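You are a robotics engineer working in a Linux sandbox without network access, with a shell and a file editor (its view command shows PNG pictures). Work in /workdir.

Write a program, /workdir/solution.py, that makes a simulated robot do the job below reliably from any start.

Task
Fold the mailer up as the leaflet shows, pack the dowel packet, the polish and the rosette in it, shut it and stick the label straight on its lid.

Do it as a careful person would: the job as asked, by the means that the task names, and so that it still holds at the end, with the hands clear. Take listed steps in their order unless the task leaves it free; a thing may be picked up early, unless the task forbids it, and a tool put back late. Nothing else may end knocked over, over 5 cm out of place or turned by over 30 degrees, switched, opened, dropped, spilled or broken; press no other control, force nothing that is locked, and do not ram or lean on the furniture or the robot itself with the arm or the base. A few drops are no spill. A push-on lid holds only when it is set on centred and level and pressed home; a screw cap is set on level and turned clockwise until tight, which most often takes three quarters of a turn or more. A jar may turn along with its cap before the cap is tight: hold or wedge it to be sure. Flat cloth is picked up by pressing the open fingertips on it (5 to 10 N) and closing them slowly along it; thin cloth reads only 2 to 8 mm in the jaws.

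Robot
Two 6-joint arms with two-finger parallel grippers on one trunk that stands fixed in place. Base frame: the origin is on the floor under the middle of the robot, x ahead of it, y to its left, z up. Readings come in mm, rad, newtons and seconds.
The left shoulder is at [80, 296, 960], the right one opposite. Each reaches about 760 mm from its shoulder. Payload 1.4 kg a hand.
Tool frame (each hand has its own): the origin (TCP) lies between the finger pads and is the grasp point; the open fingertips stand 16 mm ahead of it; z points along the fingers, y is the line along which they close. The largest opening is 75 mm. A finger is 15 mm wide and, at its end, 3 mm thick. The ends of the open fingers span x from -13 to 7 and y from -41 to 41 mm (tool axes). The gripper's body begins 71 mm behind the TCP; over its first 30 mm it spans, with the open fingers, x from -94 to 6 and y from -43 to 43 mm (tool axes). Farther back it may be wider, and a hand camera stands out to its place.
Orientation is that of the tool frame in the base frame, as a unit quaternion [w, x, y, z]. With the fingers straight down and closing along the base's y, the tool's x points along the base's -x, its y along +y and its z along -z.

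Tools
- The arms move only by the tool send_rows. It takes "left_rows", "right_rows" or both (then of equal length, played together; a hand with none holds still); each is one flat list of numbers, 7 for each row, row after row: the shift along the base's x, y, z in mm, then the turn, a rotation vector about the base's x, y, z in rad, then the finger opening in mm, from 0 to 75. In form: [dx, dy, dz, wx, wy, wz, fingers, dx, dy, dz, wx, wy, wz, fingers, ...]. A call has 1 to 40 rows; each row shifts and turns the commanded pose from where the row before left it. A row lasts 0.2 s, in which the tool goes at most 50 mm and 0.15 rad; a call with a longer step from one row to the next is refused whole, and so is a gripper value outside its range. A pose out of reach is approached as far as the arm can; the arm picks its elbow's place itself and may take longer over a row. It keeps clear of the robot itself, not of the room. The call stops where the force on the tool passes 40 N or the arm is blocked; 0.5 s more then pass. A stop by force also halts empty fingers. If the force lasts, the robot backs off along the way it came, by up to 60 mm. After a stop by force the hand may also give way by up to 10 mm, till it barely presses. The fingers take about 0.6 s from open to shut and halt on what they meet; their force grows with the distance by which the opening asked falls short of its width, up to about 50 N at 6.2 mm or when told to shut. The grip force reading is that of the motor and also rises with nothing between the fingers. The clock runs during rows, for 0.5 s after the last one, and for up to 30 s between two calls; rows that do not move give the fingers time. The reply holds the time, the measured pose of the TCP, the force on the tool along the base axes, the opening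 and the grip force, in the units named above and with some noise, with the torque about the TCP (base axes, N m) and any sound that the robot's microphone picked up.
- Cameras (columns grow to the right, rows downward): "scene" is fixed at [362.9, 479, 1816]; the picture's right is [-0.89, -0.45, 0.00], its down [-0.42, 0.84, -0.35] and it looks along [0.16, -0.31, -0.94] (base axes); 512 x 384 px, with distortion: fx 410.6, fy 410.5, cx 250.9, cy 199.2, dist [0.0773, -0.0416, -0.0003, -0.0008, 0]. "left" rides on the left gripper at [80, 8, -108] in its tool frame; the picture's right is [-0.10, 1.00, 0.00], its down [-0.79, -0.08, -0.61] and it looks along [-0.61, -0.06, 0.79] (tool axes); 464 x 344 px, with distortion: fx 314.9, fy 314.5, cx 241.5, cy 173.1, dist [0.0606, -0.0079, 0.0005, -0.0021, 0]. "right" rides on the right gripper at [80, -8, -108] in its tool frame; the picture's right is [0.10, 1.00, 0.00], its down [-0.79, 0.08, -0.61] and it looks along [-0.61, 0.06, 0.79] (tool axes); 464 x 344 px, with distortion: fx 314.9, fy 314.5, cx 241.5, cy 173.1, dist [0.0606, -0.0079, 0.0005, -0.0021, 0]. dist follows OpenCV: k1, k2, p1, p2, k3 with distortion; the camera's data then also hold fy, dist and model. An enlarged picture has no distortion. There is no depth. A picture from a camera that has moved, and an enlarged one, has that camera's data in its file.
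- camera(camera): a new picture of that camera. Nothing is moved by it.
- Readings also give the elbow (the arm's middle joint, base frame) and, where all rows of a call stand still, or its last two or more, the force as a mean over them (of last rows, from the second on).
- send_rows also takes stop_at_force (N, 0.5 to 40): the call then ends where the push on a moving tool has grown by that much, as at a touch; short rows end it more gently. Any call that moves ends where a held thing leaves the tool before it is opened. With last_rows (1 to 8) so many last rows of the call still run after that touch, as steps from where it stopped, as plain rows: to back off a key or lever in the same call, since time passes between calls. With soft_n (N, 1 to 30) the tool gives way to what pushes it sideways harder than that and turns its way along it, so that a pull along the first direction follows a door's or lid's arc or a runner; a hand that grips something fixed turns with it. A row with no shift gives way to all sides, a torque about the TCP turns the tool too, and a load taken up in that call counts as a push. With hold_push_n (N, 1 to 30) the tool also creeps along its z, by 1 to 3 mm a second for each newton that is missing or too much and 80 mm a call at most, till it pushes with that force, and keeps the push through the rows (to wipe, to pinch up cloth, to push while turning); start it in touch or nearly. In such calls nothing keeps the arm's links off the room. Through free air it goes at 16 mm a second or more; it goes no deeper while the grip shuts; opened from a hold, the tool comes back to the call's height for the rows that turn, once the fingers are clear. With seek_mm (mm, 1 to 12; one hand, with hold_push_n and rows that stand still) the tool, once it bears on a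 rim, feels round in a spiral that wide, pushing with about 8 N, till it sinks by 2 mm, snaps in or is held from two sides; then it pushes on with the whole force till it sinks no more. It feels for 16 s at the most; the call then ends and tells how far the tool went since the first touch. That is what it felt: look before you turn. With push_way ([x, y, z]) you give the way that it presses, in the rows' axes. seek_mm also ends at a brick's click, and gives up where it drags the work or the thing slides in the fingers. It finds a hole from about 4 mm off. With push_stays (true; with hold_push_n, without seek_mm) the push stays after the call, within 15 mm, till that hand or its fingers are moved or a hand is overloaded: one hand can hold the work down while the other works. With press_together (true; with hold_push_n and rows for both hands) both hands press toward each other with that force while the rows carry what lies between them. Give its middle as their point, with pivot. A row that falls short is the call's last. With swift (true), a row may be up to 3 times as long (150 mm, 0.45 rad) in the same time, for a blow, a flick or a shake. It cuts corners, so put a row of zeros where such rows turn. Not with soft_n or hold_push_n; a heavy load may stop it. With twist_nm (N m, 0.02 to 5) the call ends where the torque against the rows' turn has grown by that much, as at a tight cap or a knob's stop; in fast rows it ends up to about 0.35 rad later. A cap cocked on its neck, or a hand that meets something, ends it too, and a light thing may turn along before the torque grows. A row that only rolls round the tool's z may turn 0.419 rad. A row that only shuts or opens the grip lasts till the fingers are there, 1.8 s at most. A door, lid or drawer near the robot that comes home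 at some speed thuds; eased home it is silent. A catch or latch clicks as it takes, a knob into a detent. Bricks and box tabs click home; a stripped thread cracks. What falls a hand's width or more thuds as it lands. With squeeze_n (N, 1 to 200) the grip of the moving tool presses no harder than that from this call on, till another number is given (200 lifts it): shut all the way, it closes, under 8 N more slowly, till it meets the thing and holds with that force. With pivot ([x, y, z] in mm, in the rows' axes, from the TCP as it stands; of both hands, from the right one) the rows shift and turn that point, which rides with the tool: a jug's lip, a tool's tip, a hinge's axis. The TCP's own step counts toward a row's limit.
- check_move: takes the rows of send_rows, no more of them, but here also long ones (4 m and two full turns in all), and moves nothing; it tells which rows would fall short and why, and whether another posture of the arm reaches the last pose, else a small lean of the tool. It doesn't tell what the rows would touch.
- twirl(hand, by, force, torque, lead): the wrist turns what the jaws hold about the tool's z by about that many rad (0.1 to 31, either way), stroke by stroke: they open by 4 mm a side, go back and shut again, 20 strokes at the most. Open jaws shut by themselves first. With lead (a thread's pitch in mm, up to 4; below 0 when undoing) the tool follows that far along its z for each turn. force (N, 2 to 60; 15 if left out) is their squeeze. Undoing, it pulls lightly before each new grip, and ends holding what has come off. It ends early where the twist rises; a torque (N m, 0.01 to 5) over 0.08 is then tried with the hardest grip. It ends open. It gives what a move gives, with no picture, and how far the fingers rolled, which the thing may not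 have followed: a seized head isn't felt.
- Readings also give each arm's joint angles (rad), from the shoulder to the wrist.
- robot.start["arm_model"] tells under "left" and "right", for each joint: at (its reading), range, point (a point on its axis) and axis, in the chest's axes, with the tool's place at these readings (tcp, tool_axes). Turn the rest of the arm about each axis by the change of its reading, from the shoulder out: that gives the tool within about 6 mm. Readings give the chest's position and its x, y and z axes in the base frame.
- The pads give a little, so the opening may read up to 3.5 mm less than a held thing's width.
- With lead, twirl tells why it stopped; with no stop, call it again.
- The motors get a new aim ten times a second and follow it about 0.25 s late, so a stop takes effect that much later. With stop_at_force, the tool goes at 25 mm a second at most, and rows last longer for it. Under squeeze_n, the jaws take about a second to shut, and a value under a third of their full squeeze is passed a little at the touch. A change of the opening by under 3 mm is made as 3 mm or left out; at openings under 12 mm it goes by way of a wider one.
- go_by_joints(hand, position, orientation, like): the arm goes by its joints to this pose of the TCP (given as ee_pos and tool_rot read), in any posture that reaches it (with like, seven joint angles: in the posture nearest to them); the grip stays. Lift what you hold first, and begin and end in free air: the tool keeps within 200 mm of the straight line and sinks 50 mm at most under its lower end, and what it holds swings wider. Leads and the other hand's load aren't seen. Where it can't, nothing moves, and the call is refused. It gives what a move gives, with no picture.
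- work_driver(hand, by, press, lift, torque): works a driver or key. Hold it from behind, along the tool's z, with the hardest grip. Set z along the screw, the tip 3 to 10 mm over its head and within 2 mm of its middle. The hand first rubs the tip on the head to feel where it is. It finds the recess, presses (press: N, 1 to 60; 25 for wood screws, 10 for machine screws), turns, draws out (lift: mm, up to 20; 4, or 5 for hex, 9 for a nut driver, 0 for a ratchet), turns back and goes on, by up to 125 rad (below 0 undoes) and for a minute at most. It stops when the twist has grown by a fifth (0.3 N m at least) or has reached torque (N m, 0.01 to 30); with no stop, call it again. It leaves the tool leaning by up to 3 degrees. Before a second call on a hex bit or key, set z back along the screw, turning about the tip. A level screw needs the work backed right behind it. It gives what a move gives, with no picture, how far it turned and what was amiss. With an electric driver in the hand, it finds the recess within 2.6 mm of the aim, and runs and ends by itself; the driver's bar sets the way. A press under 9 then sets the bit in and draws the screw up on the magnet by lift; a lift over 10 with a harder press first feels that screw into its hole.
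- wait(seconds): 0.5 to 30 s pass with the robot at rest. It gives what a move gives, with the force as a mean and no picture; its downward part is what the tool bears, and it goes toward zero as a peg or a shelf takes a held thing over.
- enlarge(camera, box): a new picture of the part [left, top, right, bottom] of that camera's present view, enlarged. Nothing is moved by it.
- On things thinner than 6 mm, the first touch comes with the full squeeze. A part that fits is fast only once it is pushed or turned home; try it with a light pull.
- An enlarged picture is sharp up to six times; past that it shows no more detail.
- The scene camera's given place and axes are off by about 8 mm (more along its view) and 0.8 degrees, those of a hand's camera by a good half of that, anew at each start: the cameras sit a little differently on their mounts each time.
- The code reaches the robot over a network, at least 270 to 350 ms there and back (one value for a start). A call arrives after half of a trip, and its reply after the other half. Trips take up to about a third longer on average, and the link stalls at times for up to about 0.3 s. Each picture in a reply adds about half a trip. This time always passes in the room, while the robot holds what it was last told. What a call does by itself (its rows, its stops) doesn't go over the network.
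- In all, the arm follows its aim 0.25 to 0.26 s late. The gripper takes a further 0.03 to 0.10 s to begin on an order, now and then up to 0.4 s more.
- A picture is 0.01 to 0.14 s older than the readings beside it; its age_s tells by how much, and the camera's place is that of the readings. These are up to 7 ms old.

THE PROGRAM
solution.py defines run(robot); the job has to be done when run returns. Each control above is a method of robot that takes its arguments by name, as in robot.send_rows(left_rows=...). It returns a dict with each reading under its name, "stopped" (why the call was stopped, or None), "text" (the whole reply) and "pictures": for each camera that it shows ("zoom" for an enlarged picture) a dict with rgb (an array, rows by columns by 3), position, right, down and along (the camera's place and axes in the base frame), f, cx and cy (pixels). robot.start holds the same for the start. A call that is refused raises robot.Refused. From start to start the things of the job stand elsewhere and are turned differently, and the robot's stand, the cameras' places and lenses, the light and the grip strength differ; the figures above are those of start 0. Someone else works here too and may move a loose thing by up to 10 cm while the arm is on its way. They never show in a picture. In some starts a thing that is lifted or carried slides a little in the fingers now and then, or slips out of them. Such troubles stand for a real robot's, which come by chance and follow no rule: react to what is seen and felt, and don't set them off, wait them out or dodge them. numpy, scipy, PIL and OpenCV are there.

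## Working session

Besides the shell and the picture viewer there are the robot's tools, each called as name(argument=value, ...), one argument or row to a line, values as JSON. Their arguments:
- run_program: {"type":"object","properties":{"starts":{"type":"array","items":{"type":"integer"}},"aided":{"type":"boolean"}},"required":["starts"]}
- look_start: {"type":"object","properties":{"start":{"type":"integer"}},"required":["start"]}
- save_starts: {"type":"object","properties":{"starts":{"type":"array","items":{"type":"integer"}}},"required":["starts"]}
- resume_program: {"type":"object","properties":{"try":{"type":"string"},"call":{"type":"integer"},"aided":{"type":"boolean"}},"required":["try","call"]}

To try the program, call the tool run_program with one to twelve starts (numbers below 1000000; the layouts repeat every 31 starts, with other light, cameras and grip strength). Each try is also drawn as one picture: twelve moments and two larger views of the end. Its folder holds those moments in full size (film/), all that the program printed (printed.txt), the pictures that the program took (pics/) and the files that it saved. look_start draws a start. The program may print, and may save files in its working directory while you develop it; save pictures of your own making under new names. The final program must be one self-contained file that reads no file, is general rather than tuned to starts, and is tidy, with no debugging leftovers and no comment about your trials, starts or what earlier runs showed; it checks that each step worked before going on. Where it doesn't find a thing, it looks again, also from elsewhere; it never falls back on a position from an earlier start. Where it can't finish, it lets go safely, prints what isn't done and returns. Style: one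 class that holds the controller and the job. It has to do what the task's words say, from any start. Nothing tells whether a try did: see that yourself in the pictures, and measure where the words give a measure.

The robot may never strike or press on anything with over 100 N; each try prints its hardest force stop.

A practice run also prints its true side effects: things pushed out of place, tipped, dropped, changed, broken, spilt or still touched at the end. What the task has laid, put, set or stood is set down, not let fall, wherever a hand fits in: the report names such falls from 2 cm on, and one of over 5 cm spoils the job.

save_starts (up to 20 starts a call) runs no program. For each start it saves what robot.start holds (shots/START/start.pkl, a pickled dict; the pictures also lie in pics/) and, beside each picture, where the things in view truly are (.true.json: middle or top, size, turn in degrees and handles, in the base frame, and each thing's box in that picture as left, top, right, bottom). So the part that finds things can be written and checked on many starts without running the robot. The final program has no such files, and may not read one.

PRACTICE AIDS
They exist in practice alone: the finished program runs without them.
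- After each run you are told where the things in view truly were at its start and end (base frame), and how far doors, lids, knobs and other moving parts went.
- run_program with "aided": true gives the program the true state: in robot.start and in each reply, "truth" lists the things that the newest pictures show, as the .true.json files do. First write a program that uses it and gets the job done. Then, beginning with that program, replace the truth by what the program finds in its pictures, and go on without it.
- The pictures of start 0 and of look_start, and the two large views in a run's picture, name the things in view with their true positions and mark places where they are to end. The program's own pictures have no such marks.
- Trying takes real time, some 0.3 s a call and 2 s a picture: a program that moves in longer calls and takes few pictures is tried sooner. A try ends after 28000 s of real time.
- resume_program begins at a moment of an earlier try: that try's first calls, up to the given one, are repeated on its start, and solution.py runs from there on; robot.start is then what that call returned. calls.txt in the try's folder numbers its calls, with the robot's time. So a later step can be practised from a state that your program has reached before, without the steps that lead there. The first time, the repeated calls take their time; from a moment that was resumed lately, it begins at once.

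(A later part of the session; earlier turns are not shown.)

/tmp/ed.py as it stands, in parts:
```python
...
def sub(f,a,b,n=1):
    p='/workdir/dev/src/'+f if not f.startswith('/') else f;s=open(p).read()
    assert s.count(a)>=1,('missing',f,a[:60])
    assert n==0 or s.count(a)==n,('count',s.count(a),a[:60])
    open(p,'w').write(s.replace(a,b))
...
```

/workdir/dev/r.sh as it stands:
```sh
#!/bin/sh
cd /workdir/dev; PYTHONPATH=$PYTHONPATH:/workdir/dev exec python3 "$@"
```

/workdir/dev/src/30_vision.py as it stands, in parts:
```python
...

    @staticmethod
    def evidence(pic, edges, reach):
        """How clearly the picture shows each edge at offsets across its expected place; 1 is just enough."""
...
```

```bash
cd /workdir/dev; grep -n "def outline" -A4 src/*.py; grep -n "outline(" src/*.py *.py | grep -v "^job\|^final"; sed -n 60,90p dry.py; ./r.sh -c "import wrap" 2>&1 | tail -1; rm -rf src_105; cp -r src src_105; rm -f dead/*
```

```text
src/30_vision.py:56:    def outline(self, pic, eye, R, frames):
src/30_vision.py-57-        """The card's edges in view: panels, points, pixels, ways along and out in the picture, and their kinds."""
src/30_vision.py-58-        axes, shifts = (np.array(part)[OWNER] for part in zip(*frames.values()))
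src/30_vision.py-59-        P, N = np.einsum("nij,nj->ni", axes, RIM) + shifts, np.einsum("nij,nj->ni", axes, OUTWARD)
src/30_vision.py-60-        sight = unit(eye - P)
src/30_vision.py:56:    def outline(self, pic, eye, R, frames):
src/30_vision.py:116:                edges = self.outline(pic, eye, R, frames)
off.py:48:    e=b.outline(pic,eye,R,panel_frames(fit['angles']));o,c=b.evidence(pic,e,2)
vis.py:30:        e=s.outline(pic,eye,R,panel_frames(fit['angles']));n=sum(o[1] for o in out)
vis2.py:3:    eye,R=fit['cameras'][i];e=b.outline(pic,eye,R,panel_frames(fit['angles']));o,c=b.evidence(pic,e,2)
                more=step()
                if len(b.lines)>n: print(f'  {short(b.marked)}:{b.lines[-1]}',end='',flush=True)
                elif b.tries['slide']: print(f' @{b.legs-legs}{b.place.round().astype(int).tolist()}',end='',flush=True)
                if b.tries['slide']>3: raise Failure('slides')
            print(f' <{short(name)}>',end='',flush=True);dump(b,short(name))
    except Failure as e:
        print(' FAIL',e,traceback.format_exc() if not b.quiet else b.where(e),end='');dump(b,'fail')
    print(f'  | {b.rows*.2:.0f}s cpu {time.time()-t:.0f}')
if __name__=='__main__':
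    for a in sys.argv[1:]:
        print(a,end=' ')
        if ':' in a: r,n=a.split(':');whole(Dry(loadstate(r,int(n)),quiet=False))
        else: b=Dry(world(int(a)));b.tag=a;whole(b)
```

```bash
cd /workdir/dev; cat > /tmp/p1.py <<'EOF'
import sys; sys.path.insert(0,'/workdir/dev')
from ed import *
sub('30_vision.py','''    def outline(self, pic, eye, R, frames):''','''    @staticmethod
    def outline(pic, eye, R, frames):''',1)
EOF
python3 /tmp/p1.py; sh build.sh; python3 clean.py; rm -rf src_105; cp -r src src_105; timeout 500 ./r.sh dry.py 17 2>&1 | grep -v "^[0-9]* s: " | cut -c1-600 | tail -30
```

```text
never called __init__
unused in next_flaps {'best'}
unused globals []
undefined attrs set() never read set()
keys never read ['squeeze_n']
2867 lines; longest 140 []
  ltl:l 90 s: tip up the blank
  tutb:l 120 s: pull up the back wall
  putbw:l 10 @1[506, 226, 64]0 s: raise the back wall
  rtbw:l 3 @1[506, 166, -48]0 s: raise the front wall
  rtfw:r 6 @1[461, 211, 87]0 s: turn in the left back ear
  titlbe:r 70 s: turn in the left front ear
  titlfe:r 90 s: turn in the right back ear
  titrbe:l 60 s: turn in the right front ear
  titrfe:l 70 s: set the back wall upright
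  stbwu:r 13 @1[461, 226, 252]0 s: set the front wall upright
  stfwu:l 90 s: lift the left outer wall
  ltlow:l -00 s: crease the left outer wall
  ctlow:l 50 s: lift the right outer wall
  ltrow:r 80 s: crease the right outer wall
  ctrow:r 40 s: roll the left outer wall
  rtlow:l 8 @1[521, 136, 289]0 s: roll the right outer wall
  rtrow:r 60 s: seat the right wall
  strw:r 120 s: seat the right wall again
  strw:r 110 s: seat the left wall
  stlw:l 140 s: seat the left wall again
  stlw:l 13 <futt>0 s: pack the dowel packet
 <ptdp>0 s: pack the polish
 <ptp>0 s: pack the rosette
 <ptr>0 s: fold the tuck
  ftt:l 120 s: fold the left wing
  ftlw:l 70 s: fold the right wing
  ftrw:r 120 s: put the tuck in
  ptti:l 80 s: press the lid home
  ptlh:l 15 <stm>0 s: take the label
 <ttl> <liotl>  :l 14 <pio>  | 2309s cpu 400
```

run_program(
  starts=[91,117,110,103,104,124,112,67,82,96,105,102],
  aided=true,
)

```text
start 91: the program ran to its end; ended at 4216 s after 1235 calls; force stops 0; side effects: none; picture: runs/105_start91/film.png
truly, at the start (base frame, mm): mailer middle [415.0, 227.0, 741.0], turned -104.0 degrees; dowel packet middle [345.0, -182.0, 750.0], turned -23.0 degrees; mailer inside top [418.0, 226.0, 743.0], turned -104.0 degrees; polish middle [383.0, -37.0, 749.0], turned 154.0 degrees; rosette middle [463.0, -198.0, 749.0], turned 46.0 degrees; label middle [503.0, -5.0, 815.0], turned -106.0 degrees; mailer front wall middle [339.0, 246.0, 741.0], turned to 0.0 degrees (shut 90.0, open 0.0); mailer right front ear middle [314.0, 136.0, 741.0], turned to -0.0 degrees (shut 90.0, open 0.0); mailer right outer wall middle [386.0, 111.0, 741.0], turned to -0.0 degrees (shut 90.0, open 0.0); mailer left front ear middle [367.0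, 354.0, 741.0], turned to -0.0 degrees (shut 90.0, open 0.0); mailer right wall top middle [379.0, 82.0, 741.0], turned to -0.0 degrees (shut 90.0, open 0.0); mailer back wall middle [491.0, 209.0, 741.0], turned to -0.0 degrees (shut 90.0, open 0.0); mailer left outer wall middle [443.0, 344.0, 741.0], turned to -0.0 degrees (shut 90.0, open 0.0); mailer right inner wall middle [372.0, 53.0, 741.0], turned to 0.0 degrees (shut 90.0, open 0.0); mailer right back ear middle [462.0, 100.0, 741.0], turned to 0.0 degrees (shut 90.0, open 0.0); mailer left wall top middle [450.0, 373.0, 741.0], turned to -0.0 degrees (shut 90.0, open 0.0)
truly, at the end (base frame, mm): mailer middle [425.0, 244.0, 741.0], turned -139.0 degrees; mailer inside top [428.0, 241.0, 743.0], turned -139.0 degrees; label middle [411.0, 224.0, 794.0], turned -139.0 degrees
truly, parts that move: mailer front wall turns from 90 (shut) to 0 (open) degrees: 0 at the start, 0 to 143.2 on the way, 89.3 at the end; mailer right front ear turns from 90 (shut) to 0 (open) degrees: -0 at the start, -14.2 to 163.2 on the way, 89.4 at the end; mailer right outer wall turns from 90 (shut) to 0 (open) degrees: -0 at the start, -0 to 90.8 on the way, 89.5 at the end; mailer left front ear turns from 90 (shut) to 0 (open) degrees: -0 at the start, -14.2 to 154.1 on the way, 89.4 at the end; mailer right wall top turns from 90 (shut) to 0 (open) degrees: -0 at the start, -1 to 130.7 on the way, 89.7 at the end; mailer back wall turns from 90 (shut) to 0 (open) degrees: -0 at the start, -0.3 to 144 on the way, 91.2 at the end; mailer left outer wall turns from 90 (shut) to 0 (open) degrees: -0 at the start, -0 to 91.4 on the way, 89.5 at the end; mailer right inner wall turns from 90 (shut) to 0 (open) degrees: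 0 at the start, -1.1 to 109.5 on the way, 89.5 at the end
282 s: lift the lid
515 s: tip up the blank
605 s: pull up the back wall
695 s: raise the back wall
950 s: raise the front wall
1032 s: raise the front wall again
1238 s: turn in the left back ear
1320 s: turn in the left front ear
1398 s: turn in the right back ear
1500 s: turn in the right back ear again
1594 s: turn in the right front ear
1671 s: set the back wall upright
1735 s: set the front wall upright
1793 s: lift the left outer wall
1881 s: crease the left outer wall
2084 s: lift the right outer wall
2224 s: crease the right outer wall
2350 s: roll the left outer wall
2481 s: lean the lid back
2584 s: roll the right outer wall
2818 s: pack the dowel packet
2893 s: pack the polish
2926 s: pack the polish again
3008 s: pack the rosette
3135 s: fold the tuck
3242 s: fold the left wing
3350 s: fold the right wing
Setback: the left hand missed its hold.
3386 s: fold the right wing again
3485 s: put the tuck in
3594 s: put the tuck in again
3704 s: put the tuck in again
3812 s: put the tuck in again
3961 s: press the lid home
4028 s: take the label

start 117: the program ran to its end; ended at 3294 s after 994 calls; force stops 0; side effects: none; picture: runs/105_start117/film.png
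truly, at the start (base frame, mm): mailer middle [480.0, 202.0, 741.0], turned -92.0 degrees; dowel packet middle [597.0, -274.0, 750.0], turned -106.0 degrees; mailer inside top [484.0, 202.0, 743.0], turned -92.0 degrees; polish middle [470.0, -72.0, 749.0], turned 85.0 degrees; rosette middle [588.0, -77.0, 749.0], turned 90.0 degrees; label middle [727.0, -40.0, 815.0], turned -75.0 degrees; mailer right front ear middle [400.0, 92.0, 741.0], turned to -0.0 degrees (shut 90.0, open 0.0); mailer front wall middle [402.0, 204.0, 741.0], turned to -0.0 degrees (shut 90.0, open 0.0); mailer right outer wall middle [477.0, 82.0, 741.0], turned to -0.0 degrees (shut 90.0, open 0.0); mailer right wall top middle [476.0, 52.0, 741.0], turned to 0.0 degrees (shut 90.0, open 0.0); mailer left front ear middle [406.0, 316.0, 741.0], turned to -0.0 degrees (shut 90.0, open 0.0); mailer right inner wall middle [475.0, 23.0, 741.0], turned to 0.0 degrees (shut 90.0, open 0.0); mailer left outer wall middle [483.0, 322.0, 741.0], turned to -0.0 degrees (shut 90.0, open 0.0); mailer right back ear middle [554.0, 88.0, 741.0], turned to 0.0 degrees (shut 90.0, open 0.0); mailer back wall middle [558.0, 200.0, 741.0], turned to -0.0 degrees (shut 90.0, open 0.0); mailer left wall top middle [484.0, 352.0, 741.0], turned to -0.0 degrees (shut 90.0, open 0.0)
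truly, at the end (base frame, mm): mailer middle [461.0, 132.0, 741.0], turned -106.0 degrees; mailer inside top [465.0, 130.0, 743.0], turned -106.0 degrees; label middle [453.0, 108.0, 794.0], turned -106.0 degrees
truly, parts that move: mailer right front ear turns from 90 (shut) to 0 (open) degrees: -0 at the start, -2.9 to 165.2 on the way, 89.4 at the end; mailer front wall turns from 90 (shut) to 0 (open) degrees: -0 at the start, -0 to 144 on the way, 89.3 at the end; mailer right outer wall turns from 90 (shut) to 0 (open) degrees: -0 at the start, -0 to 91.1 on the way, 89.5 at the end; mailer right wall top turns from 90 (shut) to 0 (open) degrees: 0 at the start, -0.1 to 129.9 on the way, 83.2 at the end; mailer left front ear turns from 90 (shut) to 0 (open) degrees: -0 at the start, -15.6 to 157 on the way, 89.4 at the end; mailer right inner wall turns from 90 (shut) to 0 (open) degrees: 0 at the start, -0.2 to 110.5 on the way, 96 at the end; mailer left outer wall turns from 90 (shut) to 0 (open) degrees: -0 at the start, -0.4 to 92.3 on the way, 89.6 at the end; mailer right back ear turns from 90 (shut) to 0 (open) degrees: 0 at the start, -2.2 to 163.4 on the way, 89.4 at the end
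292 s: lift the lid
402 s: tip up the blank
489 s: pull up the back wall
681 s: raise the back wall
793 s: raise the front wall
974 s: turn in the left back ear
1042 s: turn in the left front ear
1114 s: turn in the right back ear
1193 s: turn in the right front ear
1282 s: set the back wall upright
1462 s: lift the left outer wall
1532 s: crease the left outer wall
1643 s: lift the right outer wall
1728 s: crease the right outer wall
1832 s: roll the left outer wall
1981 s: lean the lid back
2064 s: roll the right outer wall
2256 s: pack the dowel packet
2340 s: pack the polish
2410 s: pack the rosette
2550 s: fold the tuck
2642 s: fold the left wing
2739 s: fold the right wing
2843 s: fold the right wing again
2948 s: put the tuck in
3067 s: press the lid home
3127 s: take the label

start 110: the program ran to its end; ended at 4095 s after 1237 calls; force stops 0; side effects: none; picture: runs/105_start110/film.png
truly, at the start (base frame, mm): mailer middle [521.0, 286.0, 741.0], turned -86.0 degrees; dowel packet middle [459.0, -54.0, 750.0], turned -103.0 degrees; mailer inside top [525.0, 286.0, 743.0], turned -86.0 degrees; polish middle [529.0, -101.0, 749.0], turned -114.0 degrees; rosette middle [648.0, -33.0, 749.0], turned -156.0 degrees; label middle [745.0, -18.0, 815.0], turned -58.0 degrees; mailer right front ear middle [452.0, 169.0, 741.0], turned to -0.0 degrees (shut 90.0, open 0.0); mailer front wall middle [443.0, 281.0, 741.0], turned to 0.0 degrees (shut 90.0, open 0.0); mailer right outer wall middle [529.0, 166.0, 741.0], turned to -0.0 degrees (shut 90.0, open 0.0); mailer right wall top middle [531.0, 137.0, 741.0], turned to -0.0 degrees (shut 90.0, open 0.0); mailer left front ear middle [437.0, 393.0, 741.0], turned to -0.0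 degrees (shut 90.0, open 0.0); mailer right inner wall middle [533.0, 108.0, 741.0], turned to 0.0 degrees (shut 90.0, open 0.0); mailer left outer wall middle [512.0, 406.0, 741.0], turned to -0.0 degrees (shut 90.0, open 0.0); mailer right back ear middle [605.0, 179.0, 741.0], turned to 0.0 degrees (shut 90.0, open 0.0); mailer back wall middle [599.0, 291.0, 741.0], turned to -0.0 degrees (shut 90.0, open 0.0); mailer left wall top middle [510.0, 436.0, 741.0], turned to -0.0 degrees (shut 90.0, open 0.0)
truly, at the end (base frame, mm): mailer middle [488.0, 199.0, 741.0], turned -117.0 degrees; mailer inside top [492.0, 197.0, 743.0], turned -117.0 degrees; label middle [476.0, 176.0, 794.0], turned -117.0 degrees
truly, parts that move: mailer right front ear turns from 90 (shut) to 0 (open) degrees: -0 at the start, -0.9 to 154.6 on the way, 89.4 at the end; mailer front wall turns from 90 (shut) to 0 (open) degrees: 0 at the start, 0 to 142.9 on the way, 89.3 at the end; mailer right outer wall turns from 90 (shut) to 0 (open) degrees: -0 at the start, -0 to 91.2 on the way, 89.5 at the end; mailer right wall top turns from 90 (shut) to 0 (open) degrees: -0 at the start, -1 to 115.3 on the way, 82.4 at the end; mailer left front ear turns from 90 (shut) to 0 (open) degrees: -0 at the start, -13.1 to 146 on the way, 89.4 at the end; mailer right inner wall turns from 90 (shut) to 0 (open) degrees: 0 at the start, -1.1 to 110.7 on the way, 96.8 at the end; mailer left outer wall turns from 90 (shut) to 0 (open) degrees: -0 at the start, -0.1 to 92.4 on the way, 89.5 at the end; mailer right back ear turns from 90 (shut) to 0 (open) degrees: 0 at the start, -3.4 to 164.3 on the way, 89.5 at the end
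301 s: lift the lid
504 s: tip up the blank
599 s: pull up the back wall
696 s: raise the back wall
806 s: raise the front wall
990 s: turn in the left back ear
1062 s: turn in the left front ear
1240 s: turn in the right back ear
1311 s: turn in the right front ear
1385 s: set the back wall upright
1447 s: set the front wall upright
1510 s: lift the left outer wall
1587 s: crease the left outer wall
1782 s: lift the right outer wall
1909 s: lift the right outer wall again
2061 s: lift the right outer wall again
2201 s: crease the right outer wall
2298 s: set the front wall upright again
2368 s: roll the left outer wall
2511 s: lean the lid back
2595 s: roll the right outer wall
2782 s: pack the dowel packet
2860 s: pack the polish
2935 s: pack the rosette
3069 s: fold the tuck
3153 s: fold the tuck again
3246 s: fold the left wing
3354 s: fold the right wing
3456 s: fold the right wing again
3552 s: fold the right wing again
3642 s: put the tuck in
3730 s: put the tuck in again
3845 s: press the lid home
3921 s: take the label

start 103: the program ran to its end; ended at 524 s after 125 calls; force stops 0; side effects: none; picture: runs/105_start103/film.png
truly, at the start (base frame, mm): mailer middle [402.0, 280.0, 741.0], turned -7.0 degrees; dowel packet middle [433.0, -173.0, 750.0], turned -64.0 degrees; mailer inside top [403.0, 284.0, 743.0], turned -7.0 degrees; polish middle [339.0, -17.0, 749.0], turned 37.0 degrees; rosette middle [326.0, -126.0, 749.0], turned -133.0 degrees; label middle [412.0, 25.0, 815.0], turned -93.0 degrees; label feeder middle [455.0, 23.0, 777.0], turned -93.0 degrees; mailer left front ear middle [281.0, 218.0, 741.0], turned to -0.0 degrees (shut 90.0, open 0.0); mailer left outer wall middle [283.0, 295.0, 741.0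], turned to -0.0 degrees (shut 90.0, open 0.0); mailer left wall top middle [254.0, 299.0, 741.0], turned to -0.0 degrees (shut 90.0, open 0.0); mailer front wall middle [392.0, 203.0, 741.0], turned to 0.0 degrees (shut 90.0, open 0.0); mailer left inner wall middle [225.0, 303.0, 741.0], turned to -0.0 degrees (shut 90.0, open 0.0); mailer left back ear middle [301.0, 370.0, 741.0], turned to 0.0 degrees (shut 90.0, open 0.0); mailer back wall middle [412.0, 357.0, 741.0], turned to -0.0 degrees (shut 90.0, open 0.0); mailer right front ear middle [504.0, 190.0, 741.0], turned to -0.0 degrees (shut 90.0, open 0.0); mailer right outer wall middle [521.0, 265.0, 741.0], turned to -0.0 degrees (shut 90.0, open 0.0)
truly, at the end (base frame, mm): mailer middle [390.0, 262.0, 742.0], turned -13.0 degrees; dowel packet middle [433.0, -173.0, 750.0], turned -64.0 degrees; mailer inside top [391.0, 266.0, 743.0], turned -13.0 degrees; polish middle [339.0, -17.0, 749.0], turned 37.0 degrees; rosette middle [326.0, -126.0, 749.0], turned -133.0 degrees; label middle [412.0, 25.0, 815.0], turned -93.0 degrees; mailer left lid wing middle [326.0, 434.0, 752.0], turned to -0.0 degrees (shut 90.0, open 0.0); mailer left back ear middle [298.0, 361.0, 742.0], turned to 0.0 degrees (shut 90.0, open 0.0); mailer left inner wall middle [216.0, 301.0, 742.0], turned to -0.0 degrees (shut 90.0, open 0.0); mailer left wall top middle [244.0, 295.0, 742.0], turned to -0.0 degrees (shut 90.0, open 0.0); hinge packet middle [405.0, 685.0, 749.0], turned -98.0 degrees; mailer left outer wall middle [273.0, 288.0, 742.0], turned to 0.0 degrees (shut 90.0, open 0.0); mailer tuck flap middle [440.0, 481.0, 766.0], turned to 0.8 degrees (shut 90.0, open 0.0); glide packet middle [450.0, 590.0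, 750.0], turned -86.0 degrees; mailer lid middle [424.0, 411.0, 751.0], turned to 11.5 degrees (shut 90.0, open 0.0); mailer back wall middle [407.0, 338.0, 742.0], turned to -0.0 degrees (shut 90.0, open 0.0)
truly, parts that move: mailer left front ear turns from 90 (shut) to 0 (open) degrees: -0 at the start, -0 to -0 on the way, 0 at the end; mailer left outer wall turns from 90 (shut) to 0 (open) degrees: -0 at the start, -0 to -0 on the way, 0 at the end; mailer left wall top turns from 90 (shut) to 0 (open) degrees: -0 at the start, -0 to -0 on the way, -0 at the end; mailer front wall turns from 90 (shut) to 0 (open) degrees: 0 at the start, 0 to 0.3 on the way, 0.3 at the end; mailer left inner wall turns from 90 (shut) to 0 (open) degrees: -0 at the start, -0 to -0 on the way, -0 at the end; mailer left back ear turns from 90 (shut) to 0 (open) degrees: 0 at the start, 0 to 0 on the way, 0 at the end; mailer back wall turns from 90 (shut) to 0 (open) degrees: -0 at the start, -0 to 13.4 on the way, -0 at the end; mailer right front ear turns from 90 (shut) to 0 (open) degrees: -0 at the start, -0 to -0 on the way, 0 at the end
250 s: lift the lid
Setback: there is no place at which the hands reach the mailer.
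Setback: there is no place at which the hands reach the mailer.
Setback: there is no place at which the hands reach the mailer.
Setback: there is no place at which the hands reach the mailer.
Setback: there is no place at which the hands reach the mailer.
Setback: there is no place at which the hands reach the mailer.

start 104: the program ran to its end; ended at 3879 s after 1163 calls; force stops 0; side effects: none; picture: runs/105_start104/film.png
truly, at the start (base frame, mm): mailer middle [466.0, 89.0, 741.0], turned -127.0 degrees; dowel packet middle [456.0, -343.0, 750.0], turned -110.0 degrees; mailer inside top [469.0, 87.0, 743.0], turned -127.0 degrees; polish middle [267.0, -242.0, 749.0], turned -14.0 degrees; rosette middle [278.0, -345.0, 749.0], turned 148.0 degrees; label middle [375.0, -181.0, 815.0], turned -98.0 degrees; label feeder middle [417.0, -187.0, 777.0], turned -98.0 degrees; mailer right front ear middle [338.0, 44.0, 741.0], turned to -0.0 degrees (shut 90.0, open 0.0); mailer right wall top middle [377.0, -31.0, 741.0], turned to -0.0 degrees (shut 90.0, open 0.0); mailer right inner wall middle [359.0, -55.0, 741.0], turned to 0.0 degrees (shut 90.0, open 0.0); mailer right outer wall middle [394.0, -7.0, 741.0], turned to -0.0 degrees (shut 90.0, open 0.0); mailer front wall middle [403.0, 135.0, 741.0], turned to 0.0 degrees (shut 90.0, open 0.0); mailer right back ear middle [461.0, -47.0, 741.0], turned to 0.0 degrees (shut 90.0, open 0.0); mailer back wall middle [529.0, 42.0, 741.0], turned to -0.0 degrees (shut 90.0, open 0.0); mailer left front ear middle [471.0, 225.0, 741.0], turned to -0.0 degrees (shut 90.0, open 0.0); mailer right lid wing middle [530.0, -85.0, 741.0], turned to 0.0 degrees (shut 90.0, open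 0.0)
truly, at the end (base frame, mm): mailer middle [426.0, 117.0, 741.0], turned -90.0 degrees; mailer inside top [430.0, 117.0, 743.0], turned -90.0 degrees; label middle [424.0, 91.0, 794.0], turned -90.0 degrees; hinge packet middle [405.0, 485.0, 749.0], turned -98.0 degrees; glide packet middle [450.0, 390.0, 750.0], turned -86.0 degrees
truly, parts that move: mailer right front ear turns from 90 (shut) to 0 (open) degrees: -0 at the start, -0.9 to 159.5 on the way, 89.4 at the end; mailer right wall top turns from 90 (shut) to 0 (open) degrees: -0 at the start, -0.1 to 132.3 on the way, 83.1 at the end; mailer right inner wall turns from 90 (shut) to 0 (open) degrees: 0 at the start, -1.4 to 110.7 on the way, 96.1 at the end; mailer right outer wall turns from 90 (shut) to 0 (open) degrees: -0 at the start, -0 to 93.1 on the way, 89.5 at the end; mailer front wall turns from 90 (shut) to 0 (open) degrees: 0 at the start, 0 to 140.9 on the way, 89.3 at the end; mailer right back ear turns from 90 (shut) to 0 (open) degrees: 0 at the start, -0.8 to 164.7 on the way, 89.4 at the end; mailer back wall turns from 90 (shut) to 0 (open) degrees: -0 at the start, -0.4 to 142.7 on the way, 91.2 at the end; mailer left front ear turns from 90 (shut) to 0 (open) degrees: -0 at the start, -9.1 to 155.3 on the way, 89.4 at the end
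467 s: lift the lid
658 s: tip up the blank
737 s: pull up the back wall
824 s: raise the back wall
1002 s: raise the front wall
1084 s: raise the front wall again
1164 s: raise the front wall again
1347 s: turn in the left back ear
1422 s: turn in the left front ear
1493 s: turn in the right back ear
1563 s: turn in the right front ear
1640 s: set the back wall upright
1712 s: set the front wall upright
1774 s: lift the left outer wall
1876 s: lift the right outer wall
2072 s: crease the left outer wall
2256 s: crease the right outer wall
2359 s: set the front wall upright again
2435 s: roll the left outer wall
2582 s: lean the lid back
2670 s: roll the right outer wall
2799 s: pack the dowel packet
2880 s: pack the polish
Setback: the polish cannot be found.
2954 s: pack the polish again
3034 s: pack the rosette
3169 s: fold the tuck
3255 s: fold the left wing
3359 s: fold the right wing
Setback: the left hand missed its hold.
3390 s: fold the right wing again
3472 s: put the tuck in
3581 s: press the lid home
3718 s: take the label

start 124: the program ran to its end; ended at 3744 s after 1172 calls; force stops 1, the hardest at 40 N; side effects: none; picture: runs/105_start124/film.png
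truly, at the start (base frame, mm): mailer middle [441.0, 272.0, 741.0], turned -89.0 degrees; dowel packet middle [528.0, -150.0, 750.0], turned -178.0 degrees; mailer inside top [445.0, 272.0, 743.0], turned -89.0 degrees; polish middle [403.0, -51.0, 749.0], turned 80.0 degrees; rosette middle [433.0, -177.0, 749.0], turned 154.0 degrees; label middle [571.0, 46.0, 815.0], turned -120.0 degrees; mailer front wall middle [364.0, 270.0, 741.0], turned to 0.0 degrees (shut 90.0, open 0.0); mailer right front ear middle [367.0, 158.0, 741.0], turned to -0.0 degrees (shut 90.0, open 0.0); mailer right outer wall middle [443.0, 152.0, 741.0], turned to -0.0 degrees (shut 90.0, open 0.0); mailer right wall top middle [444.0, 122.0, 741.0], turned to 0.0 degrees (shut 90.0, open 0.0); mailer right inner wall middle [444.0, 93.0, 741.0], turned to 0.0 degrees (shut 90.0, open 0.0); mailer left front ear middle [363.0, 383.0, 741.0], turned to -0.0 degrees (shut 90.0, open 0.0); mailer right back ear middle [520.0, 161.0, 741.0], turned to 0.0 degrees (shut 90.0, open 0.0); mailer back wall middle [520.0, 273.0, 741.0], turned to -0.0 degrees (shut 90.0, open 0.0); mailer left outer wall middle [440.0, 392.0, 741.0], turned to -0.0 degrees (shut 90.0, open 0.0); mailer left wall top middle [439.0, 421.0, 741.0], turned to -0.0 degrees (shut 90.0, open 0.0)
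truly, at the end (base frame, mm): mailer middle [417.0, -32.0, 741.0], turned -52.0 degrees; label middle [433.0, -52.0, 794.0], turned -51.0 degrees
truly, parts that move: mailer front wall turns from 90 (shut) to 0 (open) degrees: 0 at the start, 0 to 137.3 on the way, 89.3 at the end; mailer right front ear turns from 90 (shut) to 0 (open) degrees: -0 at the start, -3.3 to 165.1 on the way, 89.4 at the end; mailer right outer wall turns from 90 (shut) to 0 (open) degrees: -0 at the start, -0.3 to 92.4 on the way, 89.5 at the end; mailer right wall top turns from 90 (shut) to 0 (open) degrees: 0 at the start, -0.4 to 137.7 on the way, 81.3 at the end; mailer right inner wall turns from 90 (shut) to 0 (open) degrees: 0 at the start, -0.1 to 110.4 on the way, 97.9 at the end; mailer left front ear turns from 90 (shut) to 0 (open) degrees: -0 at the start, -2.8 to 158.1 on the way, 89.4 at the end; mailer right back ear turns from 90 (shut) to 0 (open) degrees: 0 at the start, -19.9 to 153.1 on the way, 89.4 at the end; mailer back wall turns from 90 (shut) to 0 (open) degrees: -0 at the start, -0 to 145.5 on the way, 91.2 at the end
252 s: lift the lid
353 s: tip up the blank
423 s: tip up the blank again
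512 s: pull up the back wall
695 s: raise the back wall
864 s: raise the front wall
951 s: raise the front wall again
1184 s: raise the front wall again
1270 s: turn in the left back ear
1349 s: turn in the left front ear
1422 s: turn in the right back ear
1508 s: turn in the right back ear again
1578 s: turn in the right front ear
1654 s: set the back wall upright
1720 s: set the front wall upright
1782 s: lift the left outer wall
1866 s: crease the left outer wall
1972 s: lift the right outer wall
2084 s: crease the right outer wall
2182 s: set the front wall upright again
2249 s: roll the left outer wall
2471 s: roll the right outer wall
2598 s: lean the lid back
2703 s: roll the left outer wall again
2818 s: pack the dowel packet
2905 s: pack the polish
2985 s: pack the rosette
3127 s: fold the tuck
3213 s: fold the left wing
3302 s: fold the right wing
3405 s: put the tuck in
3512 s: press the lid home
3576 s: take the label

start 112: the program ran to its end; ended at 3586 s after 1066 calls; force stops 0; side effects: none; picture: runs/105_start112/film.png
truly, at the start (base frame, mm): mailer middle [458.0, 162.0, 741.0], turned -101.0 degrees; dowel packet middle [496.0, -379.0, 750.0], turned 12.0 degrees; mailer inside top [462.0, 161.0, 743.0], turned -101.0 degrees; polish middle [410.0, -307.0, 749.0], turned 78.0 degrees; rosette middle [542.0, -204.0, 749.0], turned -162.0 degrees; label middle [528.0, -49.0, 815.0], turned -128.0 degrees; mailer right front ear middle [362.0, 67.0, 741.0], turned to -0.0 degrees (shut 90.0, open 0.0); mailer front wall middle [382.0, 177.0, 741.0], turned to 0.0 degrees (shut 90.0, open 0.0); mailer right outer wall middle [435.0, 44.0, 741.0], turned to -0.0 degrees (shut 90.0, open 0.0); mailer right wall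 top middle [430.0, 15.0, 741.0], turned to -0.0 degrees (shut 90.0, open 0.0); mailer right inner wall middle [424.0, -13.0, 741.0], turned to 0.0 degrees (shut 90.0, open 0.0); mailer right back ear middle [512.0, 37.0, 741.0], turned to 0.0 degrees (shut 90.0, open 0.0); mailer left front ear middle [404.0, 287.0, 741.0], turned to -0.0 degrees (shut 90.0, open 0.0); label feeder middle [562.0, -75.0, 777.0], turned -128.0 degrees; mailer back wall middle [535.0, 147.0, 741.0], turned to -0.0 degrees (shut 90.0, open 0.0); mailer left outer wall middle [481.0, 280.0, 741.0], turned to -0.0 degrees (shut 90.0, open 0.0)
truly, at the end (base frame, mm): mailer inside top [425.0, 213.0, 743.0], turned -124.0 degrees; label middle [406.0, 193.0, 794.0], turned -124.0 degrees; hinge packet middle [505.0, 535.0, 749.0], turned -98.0 degrees; mailer front wall middle [379.0, 245.0, 768.0], turned to 89.3 degrees (shut 90.0, open 0.0); mailer tuck flap middle [381.0, 243.0, 767.0], turned to 88.0 degrees (shut 90.0, open 0.0); mailer left wall top middle [472.0, 290.0, 795.0], turned to 82.0 degrees (shut 90.0, open 0.0); mailer left lid wing middle [469.0, 283.0, 773.0], turned to 88.8 degrees (shut 90.0, open 0.0); mailer left outer wall middle [474.0, 293.0, 768.0], turned to 89.5 degrees (shut 90.0, open 0.0); mailer left inner wall middle [470.0, 287.0, 770.0], turned to 97.2 degrees (shut 90.0, open 0.0); glide packet middle [550.0, 440.0, 750.0], turned -86.0 degrees; mailer lid middle [422.0, 215.0, 792.0], turned to 91.5 degrees (shut 90.0, open 0.0)
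truly, parts that move: mailer right front ear turns from 90 (shut) to 0 (open) degrees: -0 at the start, -7 to 164 on the way, 89.4 at the end; mailer front wall turns from 90 (shut) to 0 (open) degrees: 0 at the start, 0 to 145.7 on the way, 89.3 at the end; mailer right outer wall turns from 90 (shut) to 0 (open) degrees: -0 at the start, -1.7 to 90.6 on the way, 89.5 at the end; mailer right wall top turns from 90 (shut) to 0 (open) degrees: -0 at the start, -0.7 to 130.9 on the way, 88.1 at the end; mailer right inner wall turns from 90 (shut) to 0 (open) degrees: 0 at the start, -1.3 to 110.2 on the way, 91.1 at the end; mailer right back ear turns from 90 (shut) to 0 (open) degrees: 0 at the start, -5.2 to 163.9 on the way, 89.4 at the end; mailer left front ear turns from 90 (shut) to 0 (open) degrees: -0 at the start, -20.4 to 160.3 on the way, 89.4 at the end; mailer back wall turns from 90 (shut) to 0 (open) degrees: -0 at the start, -0 to 144.8 on the way, 91.2 at the end
270 s: lift the lid
385 s: tip up the blank
474 s: pull up the back wall
567 s: raise the back wall
871 s: raise the front wall
940 s: raise the front wall again
1017 s: raise the front wall again
1196 s: turn in the left back ear
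1267 s: turn in the left front ear
1355 s: turn in the left front ear again
1434 s: turn in the right back ear
1505 s: turn in the right front ear
1580 s: set the back wall upright
1650 s: set the front wall upright
1714 s: lift the left outer wall
1813 s: crease the left outer wall
1922 s: lift the right outer wall
2052 s: lift the right outer wall again
2227 s: crease the right outer wall
2323 s: roll the left outer wall
2425 s: lean the lid back
2513 s: roll the right outer wall
2637 s: pack the dowel packet
2704 s: pack the polish
2775 s: pack the rosette
2906 s: fold the tuck
2999 s: fold the left wing
3108 s: fold the right wing
3210 s: put the tuck in
3344 s: press the lid home
3425 s: take the label

start 67: the program ran to its end; ended at 3560 s after 1096 calls; force stops 0; side effects: none; picture: runs/105_start67/film.png
truly, at the start (base frame, mm): mailer middle [376.0, 270.0, 741.0], turned 148.0 degrees; dowel packet middle [448.0, -356.0, 750.0], turned -155.0 degrees; mailer inside top [374.0, 267.0, 743.0], turned 148.0 degrees; polish middle [374.0, -182.0, 749.0], turned -64.0 degrees; rosette middle [472.0, -220.0, 749.0], turned -156.0 degrees; label middle [546.0, -169.0, 815.0], turned -84.0 degrees; mailer lid middle [295.0, 139.0, 741.0], turned to -0.0 degrees (shut 90.0, open 0.0); mailer tuck flap middle [257.0, 77.0, 741.0], turned to -0.0 degrees (shut 90.0, open 0.0); mailer back wall middle [335.0, 204.0, 741.0], turned to -0.0 degrees (shut 90.0, open 0.0); mailer left lid wing middle [380.0, 85.0, 741.0], turned to 0.0 degrees (shut 90.0, open 0.0); mailer right lid wing middle [208.0, 191.0, 741.0], turned to 0.0 degrees (shut 90.0, open 0.0); mailer left back ear middle [431.0, 146.0, 741.0], turned to 0.0 degrees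 (shut 90.0, open 0.0); mailer right back ear middle [240.0, 264.0, 741.0], turned to 0.0 degrees (shut 90.0, open 0.0); mailer left outer wall middle [478.0, 207.0, 741.0], turned to -0.0 degrees (shut 90.0, open 0.0); mailer right outer wall middle [274.0, 333.0, 741.0], turned to -0.0 degrees (shut 90.0, open 0.0); mailer left wall top middle [504.0, 191.0, 741.0], turned to -0.0 degrees (shut 90.0, open 0.0)
truly, at the end (base frame, mm): mailer middle [404.0, 177.0, 741.0], turned -131.0 degrees; mailer inside top [407.0, 175.0, 743.0], turned -131.0 degrees; label middle [385.0, 161.0, 794.0], turned -131.0 degrees; hinge packet middle [455.0, 535.0, 749.0], turned -98.0 degrees; glide packet middle [500.0, 440.0, 750.0], turned -86.0 degrees; mailer left front ear middle [440.0, 265.0, 767.0], turned to 89.4 degrees (shut 90.0, open 0.0); mailer front wall middle [365.0, 211.0, 768.0], turned to 89.3 degrees (shut 90.0, open 0.0); mailer tuck flap middle [367.0, 209.0, 767.0], turned to 88.0 degrees (shut 90.0, open 0.0); mailer left wall top middle [463.0, 246.0, 795.0], turned to 81.5 degrees (shut 90.0, open 0.0)
truly, parts that move: mailer lid turns from 90 (shut) to 0 (open) degrees: -0 at the start, -19.6 to 91.5 on the way, 91.5 at the end; mailer tuck flap turns from 90 (shut) to 0 (open) degrees: -0 at the start, -3.4 to 127.4 on the way, 88 at the end; mailer back wall turns from 90 (shut) to 0 (open) degrees: -0 at the start, -0 to 142.3 on the way, 91.2 at the end; mailer left lid wing turns from 90 (shut) to 0 (open) degrees: 0 at the start, -1.1 to 172 on the way, 91 at the end; mailer right lid wing turns from 90 (shut) to 0 (open) degrees: 0 at the start, -0.5 to 168.2 on the way, 89.7 at the end; mailer left back ear turns from 90 (shut) to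 0 (open) degrees: 0 at the start, -12.9 to 161 on the way, 89.5 at the end; mailer right back ear turns from 90 (shut) to 0 (open) degrees: 0 at the start, -12.9 to 169.6 on the way, 89.5 at the end; mailer left outer wall turns from 90 (shut) to 0 (open) degrees: -0 at the start, -0.1 to 93.6 on the way, 89.5 at the end
143 s: lift the lid
359 s: tip up the blank
433 s: pull up the back wall
523 s: raise the back wall
607 s: raise the front wall
694 s: turn in the left front ear
897 s: turn in the left back ear
978 s: turn in the right back ear
1046 s: turn in the right front ear
1120 s: set the back wall upright
1181 s: set the front wall upright
1241 s: lift the left outer wall
1335 s: lift the right outer wall
1437 s: crease the right outer wall
1662 s: crease the left outer wall
1754 s: set the front wall upright again
1838 s: roll the left outer wall
2057 s: roll the right outer wall
2211 s: lean the lid back
2305 s: roll the left outer wall again
2429 s: pack the dowel packet
2498 s: pack the polish
2557 s: pack the rosette
2585 s: pack the rosette again
2723 s: fold the tuck
2814 s: fold the left wing
2918 s: fold the right wing
Setback: the left hand missed its hold.
2949 s: fold the right wing again
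3043 s: put the tuck in
3140 s: put the tuck in again
3227 s: put the tuck in again
3334 s: press the lid home
3396 s: take the label

start 82: the program ran to its end; ended at 3571 s after 1096 calls; force stops 1, the hardest at 40 N; side effects: none; picture: runs/105_start82/film.png
truly, at the start (base frame, mm): mailer middle [453.0, 93.0, 741.0], turned -108.0 degrees; dowel packet middle [427.0, -198.0, 750.0], turned 113.0 degrees; mailer inside top [456.0, 92.0, 743.0], turned -108.0 degrees; polish middle [323.0, -365.0, 749.0], turned -75.0 degrees; rosette middle [418.0, -281.0, 749.0], turned 3.0 degrees; label middle [587.0, -159.0, 815.0], turned -59.0 degrees; mailer right front ear middle [346.0, 10.0, 741.0], turned to -0.0 degrees (shut 90.0, open 0.0); mailer front wall middle [378.0, 117.0, 741.0], turned to 0.0 degrees (shut 90.0, open 0.0); mailer right inner wall middle [398.0, -77.0, 741.0], turned to 0.0 degrees (shut 90.0, open 0.0); mailer right outer wall middle [416.0, -21.0, 741.0], turned to -0.0 degrees (shut 90.0, open 0.0); mailer right wall top middle [407.0, -49.0, 741.0], turned to -0.0 degrees (shut 90.0, open 0.0); mailer right back ear middle [492.0, -37.0, 741.0], turned to 0.0 degrees (shut 90.0, open 0.0); mailer left front ear middle [413.0, 224.0, 741.0], turned to -0.0 degrees (shut 90.0, open 0.0); mailer back wall middle [527.0, 70.0, 741.0], turned to -0.0 degrees (shut 90.0, open 0.0); label feeder middle [624.0, -137.0, 777.0], turned -59.0 degrees; mailer right lid wing middle [570.0, -50.0, 741.0], turned to 0.0 degrees (shut 90.0, open 0.0)
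truly, at the end (base frame, mm): mailer middle [432.0, -76.0, 741.0], turned -74.0 degrees; label middle [436.0, -101.0, 794.0], turned -75.0 degrees; hinge packet middle [455.0, 485.0, 749.0], turned -98.0 degrees; glide packet middle [500.0, 390.0, 750.0], turned -86.0 degrees
truly, parts that move: mailer right front ear turns from 90 (shut) to 0 (open) degrees: -0 at the start, -4.8 to 155.9 on the way, 89.4 at the end; mailer front wall turns from 90 (shut) to 0 (open) degrees: 0 at the start, 0 to 144.7 on the way, 89.3 at the end; mailer right inner wall turns from 90 (shut) to 0 (open) degrees: 0 at the start, -0.6 to 109.2 on the way, 92.4 at the end; mailer right outer wall turns from 90 (shut) to 0 (open) degrees: -0 at the start, -0.1 to 90.5 on the way, 89.5 at the end; mailer right wall top turns from 90 (shut) to 0 (open) degrees: -0 at the start, -0 to 126.6 on the way, 86.8 at the end; mailer right back ear turns from 90 (shut) to 0 (open) degrees: 0 at the start, -15.2 to 161.7 on the way, 89.4 at the end; mailer left front ear turns from 90 (shut) to 0 (open) degrees: -0 at the start, -17.7 to 156.7 on the way, 89.4 at the end; mailer back wall turns from 90 (shut) to 0 (open) degrees: -0 at the start, -0.4 to 143.5 on the way, 91.2 at the end
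317 s: lift the lid
427 s: tip up the blank
508 s: pull up the back wall
604 s: raise the back wall
694 s: raise the front wall
781 s: turn in the left back ear
863 s: turn in the left front ear
956 s: turn in the left front ear again
1158 s: turn in the right back ear
1242 s: turn in the right front ear
1325 s: set the back wall upright
1384 s: set the front wall upright
1442 s: lift the left outer wall
1521 s: crease the left outer wall
1620 s: lift the right outer wall
1702 s: lift the right outer wall again
1917 s: crease the right outer wall
2011 s: roll the left outer wall
2230 s: lean the lid back
Setback: the mailer has been moved.
2284 s: lean the lid back again
2378 s: roll the right outer wall
2531 s: pack the dowel packet
2595 s: pack the polish
2667 s: pack the rosette
2800 s: fold the tuck
2894 s: fold the left wing
2988 s: fold the left wing again
3078 s: fold the right wing
3183 s: put the tuck in
3314 s: press the lid home
3380 s: take the label

start 96: the program ran to its end; ended at 3542 s after 1132 calls; force stops 0; side effects: none; picture: runs/105_start96/film.png
truly, at the start (base frame, mm): mailer middle [510.0, 268.0, 741.0], turned -115.0 degrees; dowel packet middle [416.0, -77.0, 750.0], turned 24.0 degrees; mailer inside top [514.0, 266.0, 743.0], turned -115.0 degrees; polish middle [312.0, -64.0, 749.0], turned 60.0 degrees; rosette middle [365.0, -210.0, 749.0], turned 78.0 degrees; label middle [520.0, 20.0, 815.0], turned -115.0 degrees; mailer right front ear middle [393.0, 199.0, 741.0], turned to -0.0 degrees (shut 90.0, open 0.0); mailer right inner wall middle [434.0, 106.0, 741.0], turned to 0.0 degrees (shut 90.0, open 0.0); mailer right wall top middle [446.0, 132.0, 741.0], turned to -0.0 degrees (shut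 90.0, open 0.0); mailer right outer wall middle [459.0, 159.0, 741.0], turned to -0.0 degrees (shut 90.0, open 0.0); mailer front wall middle [440.0, 301.0, 741.0], turned to 0.0 degrees (shut 90.0, open 0.0); label feeder middle [559.0, 2.0, 777.0], turned -115.0 degrees; mailer right back ear middle [531.0, 134.0, 741.0], turned to 0.0 degrees (shut 90.0, open 0.0); mailer back wall middle [581.0, 235.0, 741.0], turned to -0.0 degrees (shut 90.0, open 0.0); mailer left front ear middle [489.0, 402.0, 741.0], turned to -0.0 degrees (shut 90.0, open 0.0); mailer right lid wing middle [607.0, 110.0, 741.0], turned to 0.0 degrees (shut 90.0, open 0.0)
truly, at the end (base frame, mm): mailer middle [366.0, 113.0, 741.0], turned -161.0 degrees; mailer inside top [368.0, 110.0, 743.0], turned -161.0 degrees; label middle [343.0, 107.0, 794.0], turned -161.0 degrees; hinge packet middle [455.0, 685.0, 749.0], turned -98.0 degrees; glide packet middle [500.0, 590.0, 750.0], turned -86.0 degrees
truly, parts that move: mailer right front ear turns from 90 (shut) to 0 (open) degrees: -0 at the start, -8.7 to 156.4 on the way, 89.4 at the end; mailer right inner wall turns from 90 (shut) to 0 (open) degrees: 0 at the start, -0.5 to 99.7 on the way, 96 at the end; mailer right wall top turns from 90 (shut) to 0 (open) degrees: -0 at the start, -0 to 126 on the way, 83.2 at the end; mailer right outer wall turns from 90 (shut) to 0 (open) degrees: -0 at the start, -0 to 90.5 on the way, 89.5 at the end; mailer front wall turns from 90 (shut) to 0 (open) degrees: 0 at the start, 0 to 140.7 on the way, 89.3 at the end; mailer right back ear turns from 90 (shut) to 0 (open) degrees: 0 at the start, -0.9 to 168.1 on the way, 89.4 at the end; mailer back wall turns from 90 (shut) to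 0 (open) degrees: -0 at the start, -0.5 to 142.2 on the way, 91.2 at the end; mailer left front ear turns from 90 (shut) to 0 (open) degrees: -0 at the start, -8.7 to 154.6 on the way, 89.4 at the end
305 s: lift the lid
411 s: tip up the blank
507 s: pull up the back wall
611 s: raise the back wall
782 s: raise the front wall
854 s: raise the front wall again
943 s: raise the front wall again
1019 s: turn in the left front ear
1231 s: turn in the left back ear
1296 s: turn in the right back ear
1371 s: turn in the right front ear
1444 s: set the back wall upright
1506 s: set the front wall upright
1570 s: set the front wall upright again
1625 s: lift the left outer wall
1721 s: lift the right outer wall
1796 s: crease the right outer wall
2008 s: crease the left outer wall
2107 s: roll the left outer wall
2240 s: lean the lid back
2328 s: roll the right outer wall
2451 s: pack the dowel packet
2519 s: pack the polish
2589 s: pack the rosette
2752 s: fold the tuck
2840 s: fold the left wing
2944 s: fold the left wing again
3044 s: fold the right wing
Setback: the left hand missed its hold.
3076 s: fold the right wing again
3224 s: put the tuck in
3328 s: press the lid home
3395 s: take the label

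start 105: the program ran to its end; ended at 3926 s after 1220 calls; force stops 0; side effects: none; picture: runs/105_start105/film.png
truly, at the start (base frame, mm): mailer middle [434.0, 270.0, 741.0], turned -122.0 degrees; dowel packet middle [520.0, -202.0, 750.0], turned -15.0 degrees; mailer inside top [437.0, 268.0, 743.0], turned -122.0 degrees; polish middle [445.0, -51.0, 749.0], turned 147.0 degrees; rosette middle [403.0, -236.0, 749.0], turned -21.0 degrees; label middle [590.0, -43.0, 815.0], turned -66.0 degrees; mailer right front ear middle [310.0, 215.0, 741.0], turned to -0.0 degrees (shut 90.0, open 0.0); mailer right outer wall middle [371.0, 168.0, 741.0], turned to -0.0 degrees (shut 90.0, open 0.0); mailer right wall top middle [355.0, 143.0, 741.0], turned to -0.0 degrees (shut 90.0, open 0.0); mailer front wall middle [368.0, 311.0, 741.0], turned to 0.0 degrees (shut 90.0, open 0.0); mailer right inner wall middle [340.0, 118.0, 741.0], turned to 0.0 degrees (shut 90.0, open 0.0); mailer right back ear middle [440.0, 135.0, 741.0], turned to 0.0 degrees (shut 90.0, open 0.0); mailer back wall middle [501.0, 229.0, 741.0], turned to -0.0 degrees (shut 90.0, open 0.0); mailer left front ear middle [428.0, 406.0, 741.0], turned to -0.0 degrees (shut 90.0, open 0.0); mailer right lid wing middle [513.0, 103.0, 741.0], turned to 0.0 degrees (shut 90.0, open 0.0); mailer left outer wall middle [497.0, 372.0, 741.0], turned to -0.0 degrees (shut 90.0, open 0.0)
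truly, at the end (base frame, mm): mailer inside top [421.0, 227.0, 743.0], turned -114.0 degrees; label middle [407.0, 204.0, 794.0], turned -114.0 degrees; mailer left front ear middle [428.0, 323.0, 767.0], turned to 89.4 degrees (shut 90.0, open 0.0); mailer left wall top middle [454.0, 311.0, 795.0], turned to 81.2 degrees (shut 90.0, open 0.0); hinge packet middle [505.0, 635.0, 749.0], turned -98.0 degrees; mailer front wall middle [370.0, 250.0, 768.0], turned to 89.3 degrees (shut 90.0, open 0.0); mailer tuck flap middle [373.0, 248.0, 767.0], turned to 88.0 degrees (shut 90.0, open 0.0); mailer left outer wall middle [456.0, 314.0, 768.0], turned to 89.5 degrees (shut 90.0, open 0.0); mailer left inner wall middle [453.0, 307.0, 770.0], turned to 98.0 degrees (shut 90.0, open 0.0); mailer left lid wing middle [452.0, 303.0, 773.0], turned to 90.2 degrees (shut 90.0, open 0.0); glide packet middle [550.0, 540.0, 750.0], turned -86.0 degrees; mailer lid middle [418.0, 228.0, 792.0], turned to 91.5 degrees (shut 90.0, open 0.0)
truly, parts that move: mailer right front ear turns from 90 (shut) to 0 (open) degrees: -0 at the start, -5 to 172 on the way, 89.4 at the end; mailer right outer wall turns from 90 (shut) to 0 (open) degrees: -0 at the start, -0 to 91.7 on the way, 89.5 at the end; mailer right wall top turns from 90 (shut) to 0 (open) degrees: -0 at the start, -0.3 to 131.8 on the way, 84.2 at the end; mailer front wall turns from 90 (shut) to 0 (open) degrees: 0 at the start, 0 to 137.5 on the way, 89.3 at the end; mailer right inner wall turns from 90 (shut) to 0 (open) degrees: 0 at the start, -0.2 to 109.6 on the way, 95 at the end; mailer right back ear turns from 90 (shut) to 0 (open) degrees: 0 at the start, -12 to 153.2 on the way, 89.4 at the end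; mailer back wall turns from 90 (shut) to 0 (open) degrees: -0 at the start, -0 to 142.1 on the way, 91.2 at the end; mailer left front ear turns from 90 (shut) to 0 (open) degrees: -0 at the start, -1.3 to 157.7 on the way, 89.4 at the end
252 s: lift the lid
358 s: tip up the blank
445 s: pull up the back wall
628 s: raise the back wall
706 s: raise the front wall
795 s: turn in the right back ear
1022 s: turn in the left back ear
1103 s: turn in the left front ear
1176 s: turn in the right front ear
1258 s: set the back wall upright
1333 s: set the front wall upright
1400 s: lift the left outer wall
1505 s: crease the left outer wall
1615 s: lift the right outer wall
1794 s: crease the right outer wall
1898 s: set the front wall upright again
1976 s: roll the left outer wall
2176 s: roll the left outer wall again
2378 s: roll the left outer wall again
2521 s: lean the lid back
2607 s: roll the right outer wall
2802 s: pack the dowel packet
2880 s: pack the polish
2921 s: pack the polish again
2996 s: pack the rosette
3146 s: fold the tuck
3236 s: fold the left wing
3340 s: fold the right wing
3442 s: fold the right wing again
3545 s: put the tuck in
3668 s: press the lid home
3746 s: take the label

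start 102: the program ran to its end; ended at 3548 s after 1090 calls; force stops 0; side effects: none; picture: runs/105_start102/film.png
truly, at the start (base frame, mm): mailer middle [497.0, 270.0, 741.0], turned -110.0 degrees; dowel packet middle [436.0, -54.0, 750.0], turned -161.0 degrees; mailer inside top [501.0, 269.0, 743.0], turned -110.0 degrees; polish middle [465.0, -309.0, 749.0], turned -31.0 degrees; rosette middle [579.0, -40.0, 749.0], turned -16.0 degrees; label middle [675.0, -72.0, 815.0], turned -120.0 degrees; mailer right front ear middle [387.0, 190.0, 741.0], turned to -0.0 degrees (shut 90.0, open 0.0); mailer right inner wall middle [437.0, 102.0, 741.0], turned to 0.0 degrees (shut 90.0, open 0.0); mailer right wall top middle [447.0, 129.0, 741.0], turned to -0.0 degrees (shut 90.0, open 0.0); mailer right outer wall middle [457.0, 157.0, 741.0], turned to -0.0 degrees (shut 90.0, open 0.0); mailer front wall middle [424.0, 296.0, 741.0], turned to 0.0 degrees (shut 90.0, open 0.0); mailer right back ear middle [531.0, 138.0, 741.0], turned to 0.0 degrees (shut 90.0, open 0.0); mailer back wall middle [571.0, 244.0, 741.0], turned to -0.0 degrees (shut 90.0, open 0.0); mailer right lid wing middle [609.0, 122.0, 741.0], turned to 0.0 degrees (shut 90.0, open 0.0); mailer left front ear middle [463.0, 401.0, 741.0], turned to -0.0 degrees (shut 90.0, open 0.0); label feeder middle [712.0, -93.0, 777.0], turned -120.0 degrees
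truly, at the end (base frame, mm): mailer middle [433.0, 126.0, 741.0], turned -126.0 degrees; mailer inside top [437.0, 124.0, 743.0], turned -126.0 degrees; label middle [418.0, 106.0, 794.0], turned -126.0 degrees; hinge packet middle [555.0, 585.0, 749.0], turned -98.0 degrees
truly, parts that move: mailer right front ear turns from 90 (shut) to 0 (open) degrees: -0 at the start, -2.3 to 167.1 on the way, 89.4 at the end; mailer right inner wall turns from 90 (shut) to 0 (open) degrees: 0 at the start, -1.6 to 109 on the way, 89.2 at the end; mailer right wall top turns from 90 (shut) to 0 (open) degrees: -0 at the start, -0.3 to 132.9 on the way, 90 at the end; mailer right outer wall turns from 90 (shut) to 0 (open) degrees: -0 at the start, -0.1 to 92.1 on the way, 89.5 at the end; mailer front wall turns from 90 (shut) to 0 (open) degrees: 0 at the start, 0 to 143.7 on the way, 89.3 at the end; mailer right back ear turns from 90 (shut) to 0 (open) degrees: 0 at the start, -0.6 to 165.5 on the way, 89.4 at the end; mailer back wall turns from 90 (shut) to 0 (open) degrees: -0 at the start, -0.4 to 142.6 on the way, 91.2 at the end; mailer right lid wing turns from 90 (shut) to 0 (open) degrees: 0 at the start, 0 to 172 on the way, 91.3 at the end
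314 s: lift the lid
512 s: tip up the blank
591 s: pull up the back wall
677 s: raise the back wall
764 s: raise the front wall
850 s: turn in the left front ear
1023 s: turn in the left back ear
1101 s: turn in the right back ear
1174 s: turn in the right front ear
1250 s: set the back wall upright
1304 s: set the front wall upright
1361 s: lift the left outer wall
1437 s: lift the left outer wall again
1555 s: crease the left outer wall
1669 s: crease the left outer wall again
1859 s: lift the right outer wall
1959 s: crease the right outer wall
2069 s: roll the left outer wall
2211 s: lean the lid back
2299 s: roll the right outer wall
2487 s: pack the dowel packet
2577 s: pack the polish
2663 s: pack the rosette
2811 s: fold the tuck
2906 s: fold the left wing
3011 s: fold the left wing again
3114 s: fold the right wing
3209 s: put the tuck in
3325 s: press the lid home
3385 s: take the label
```

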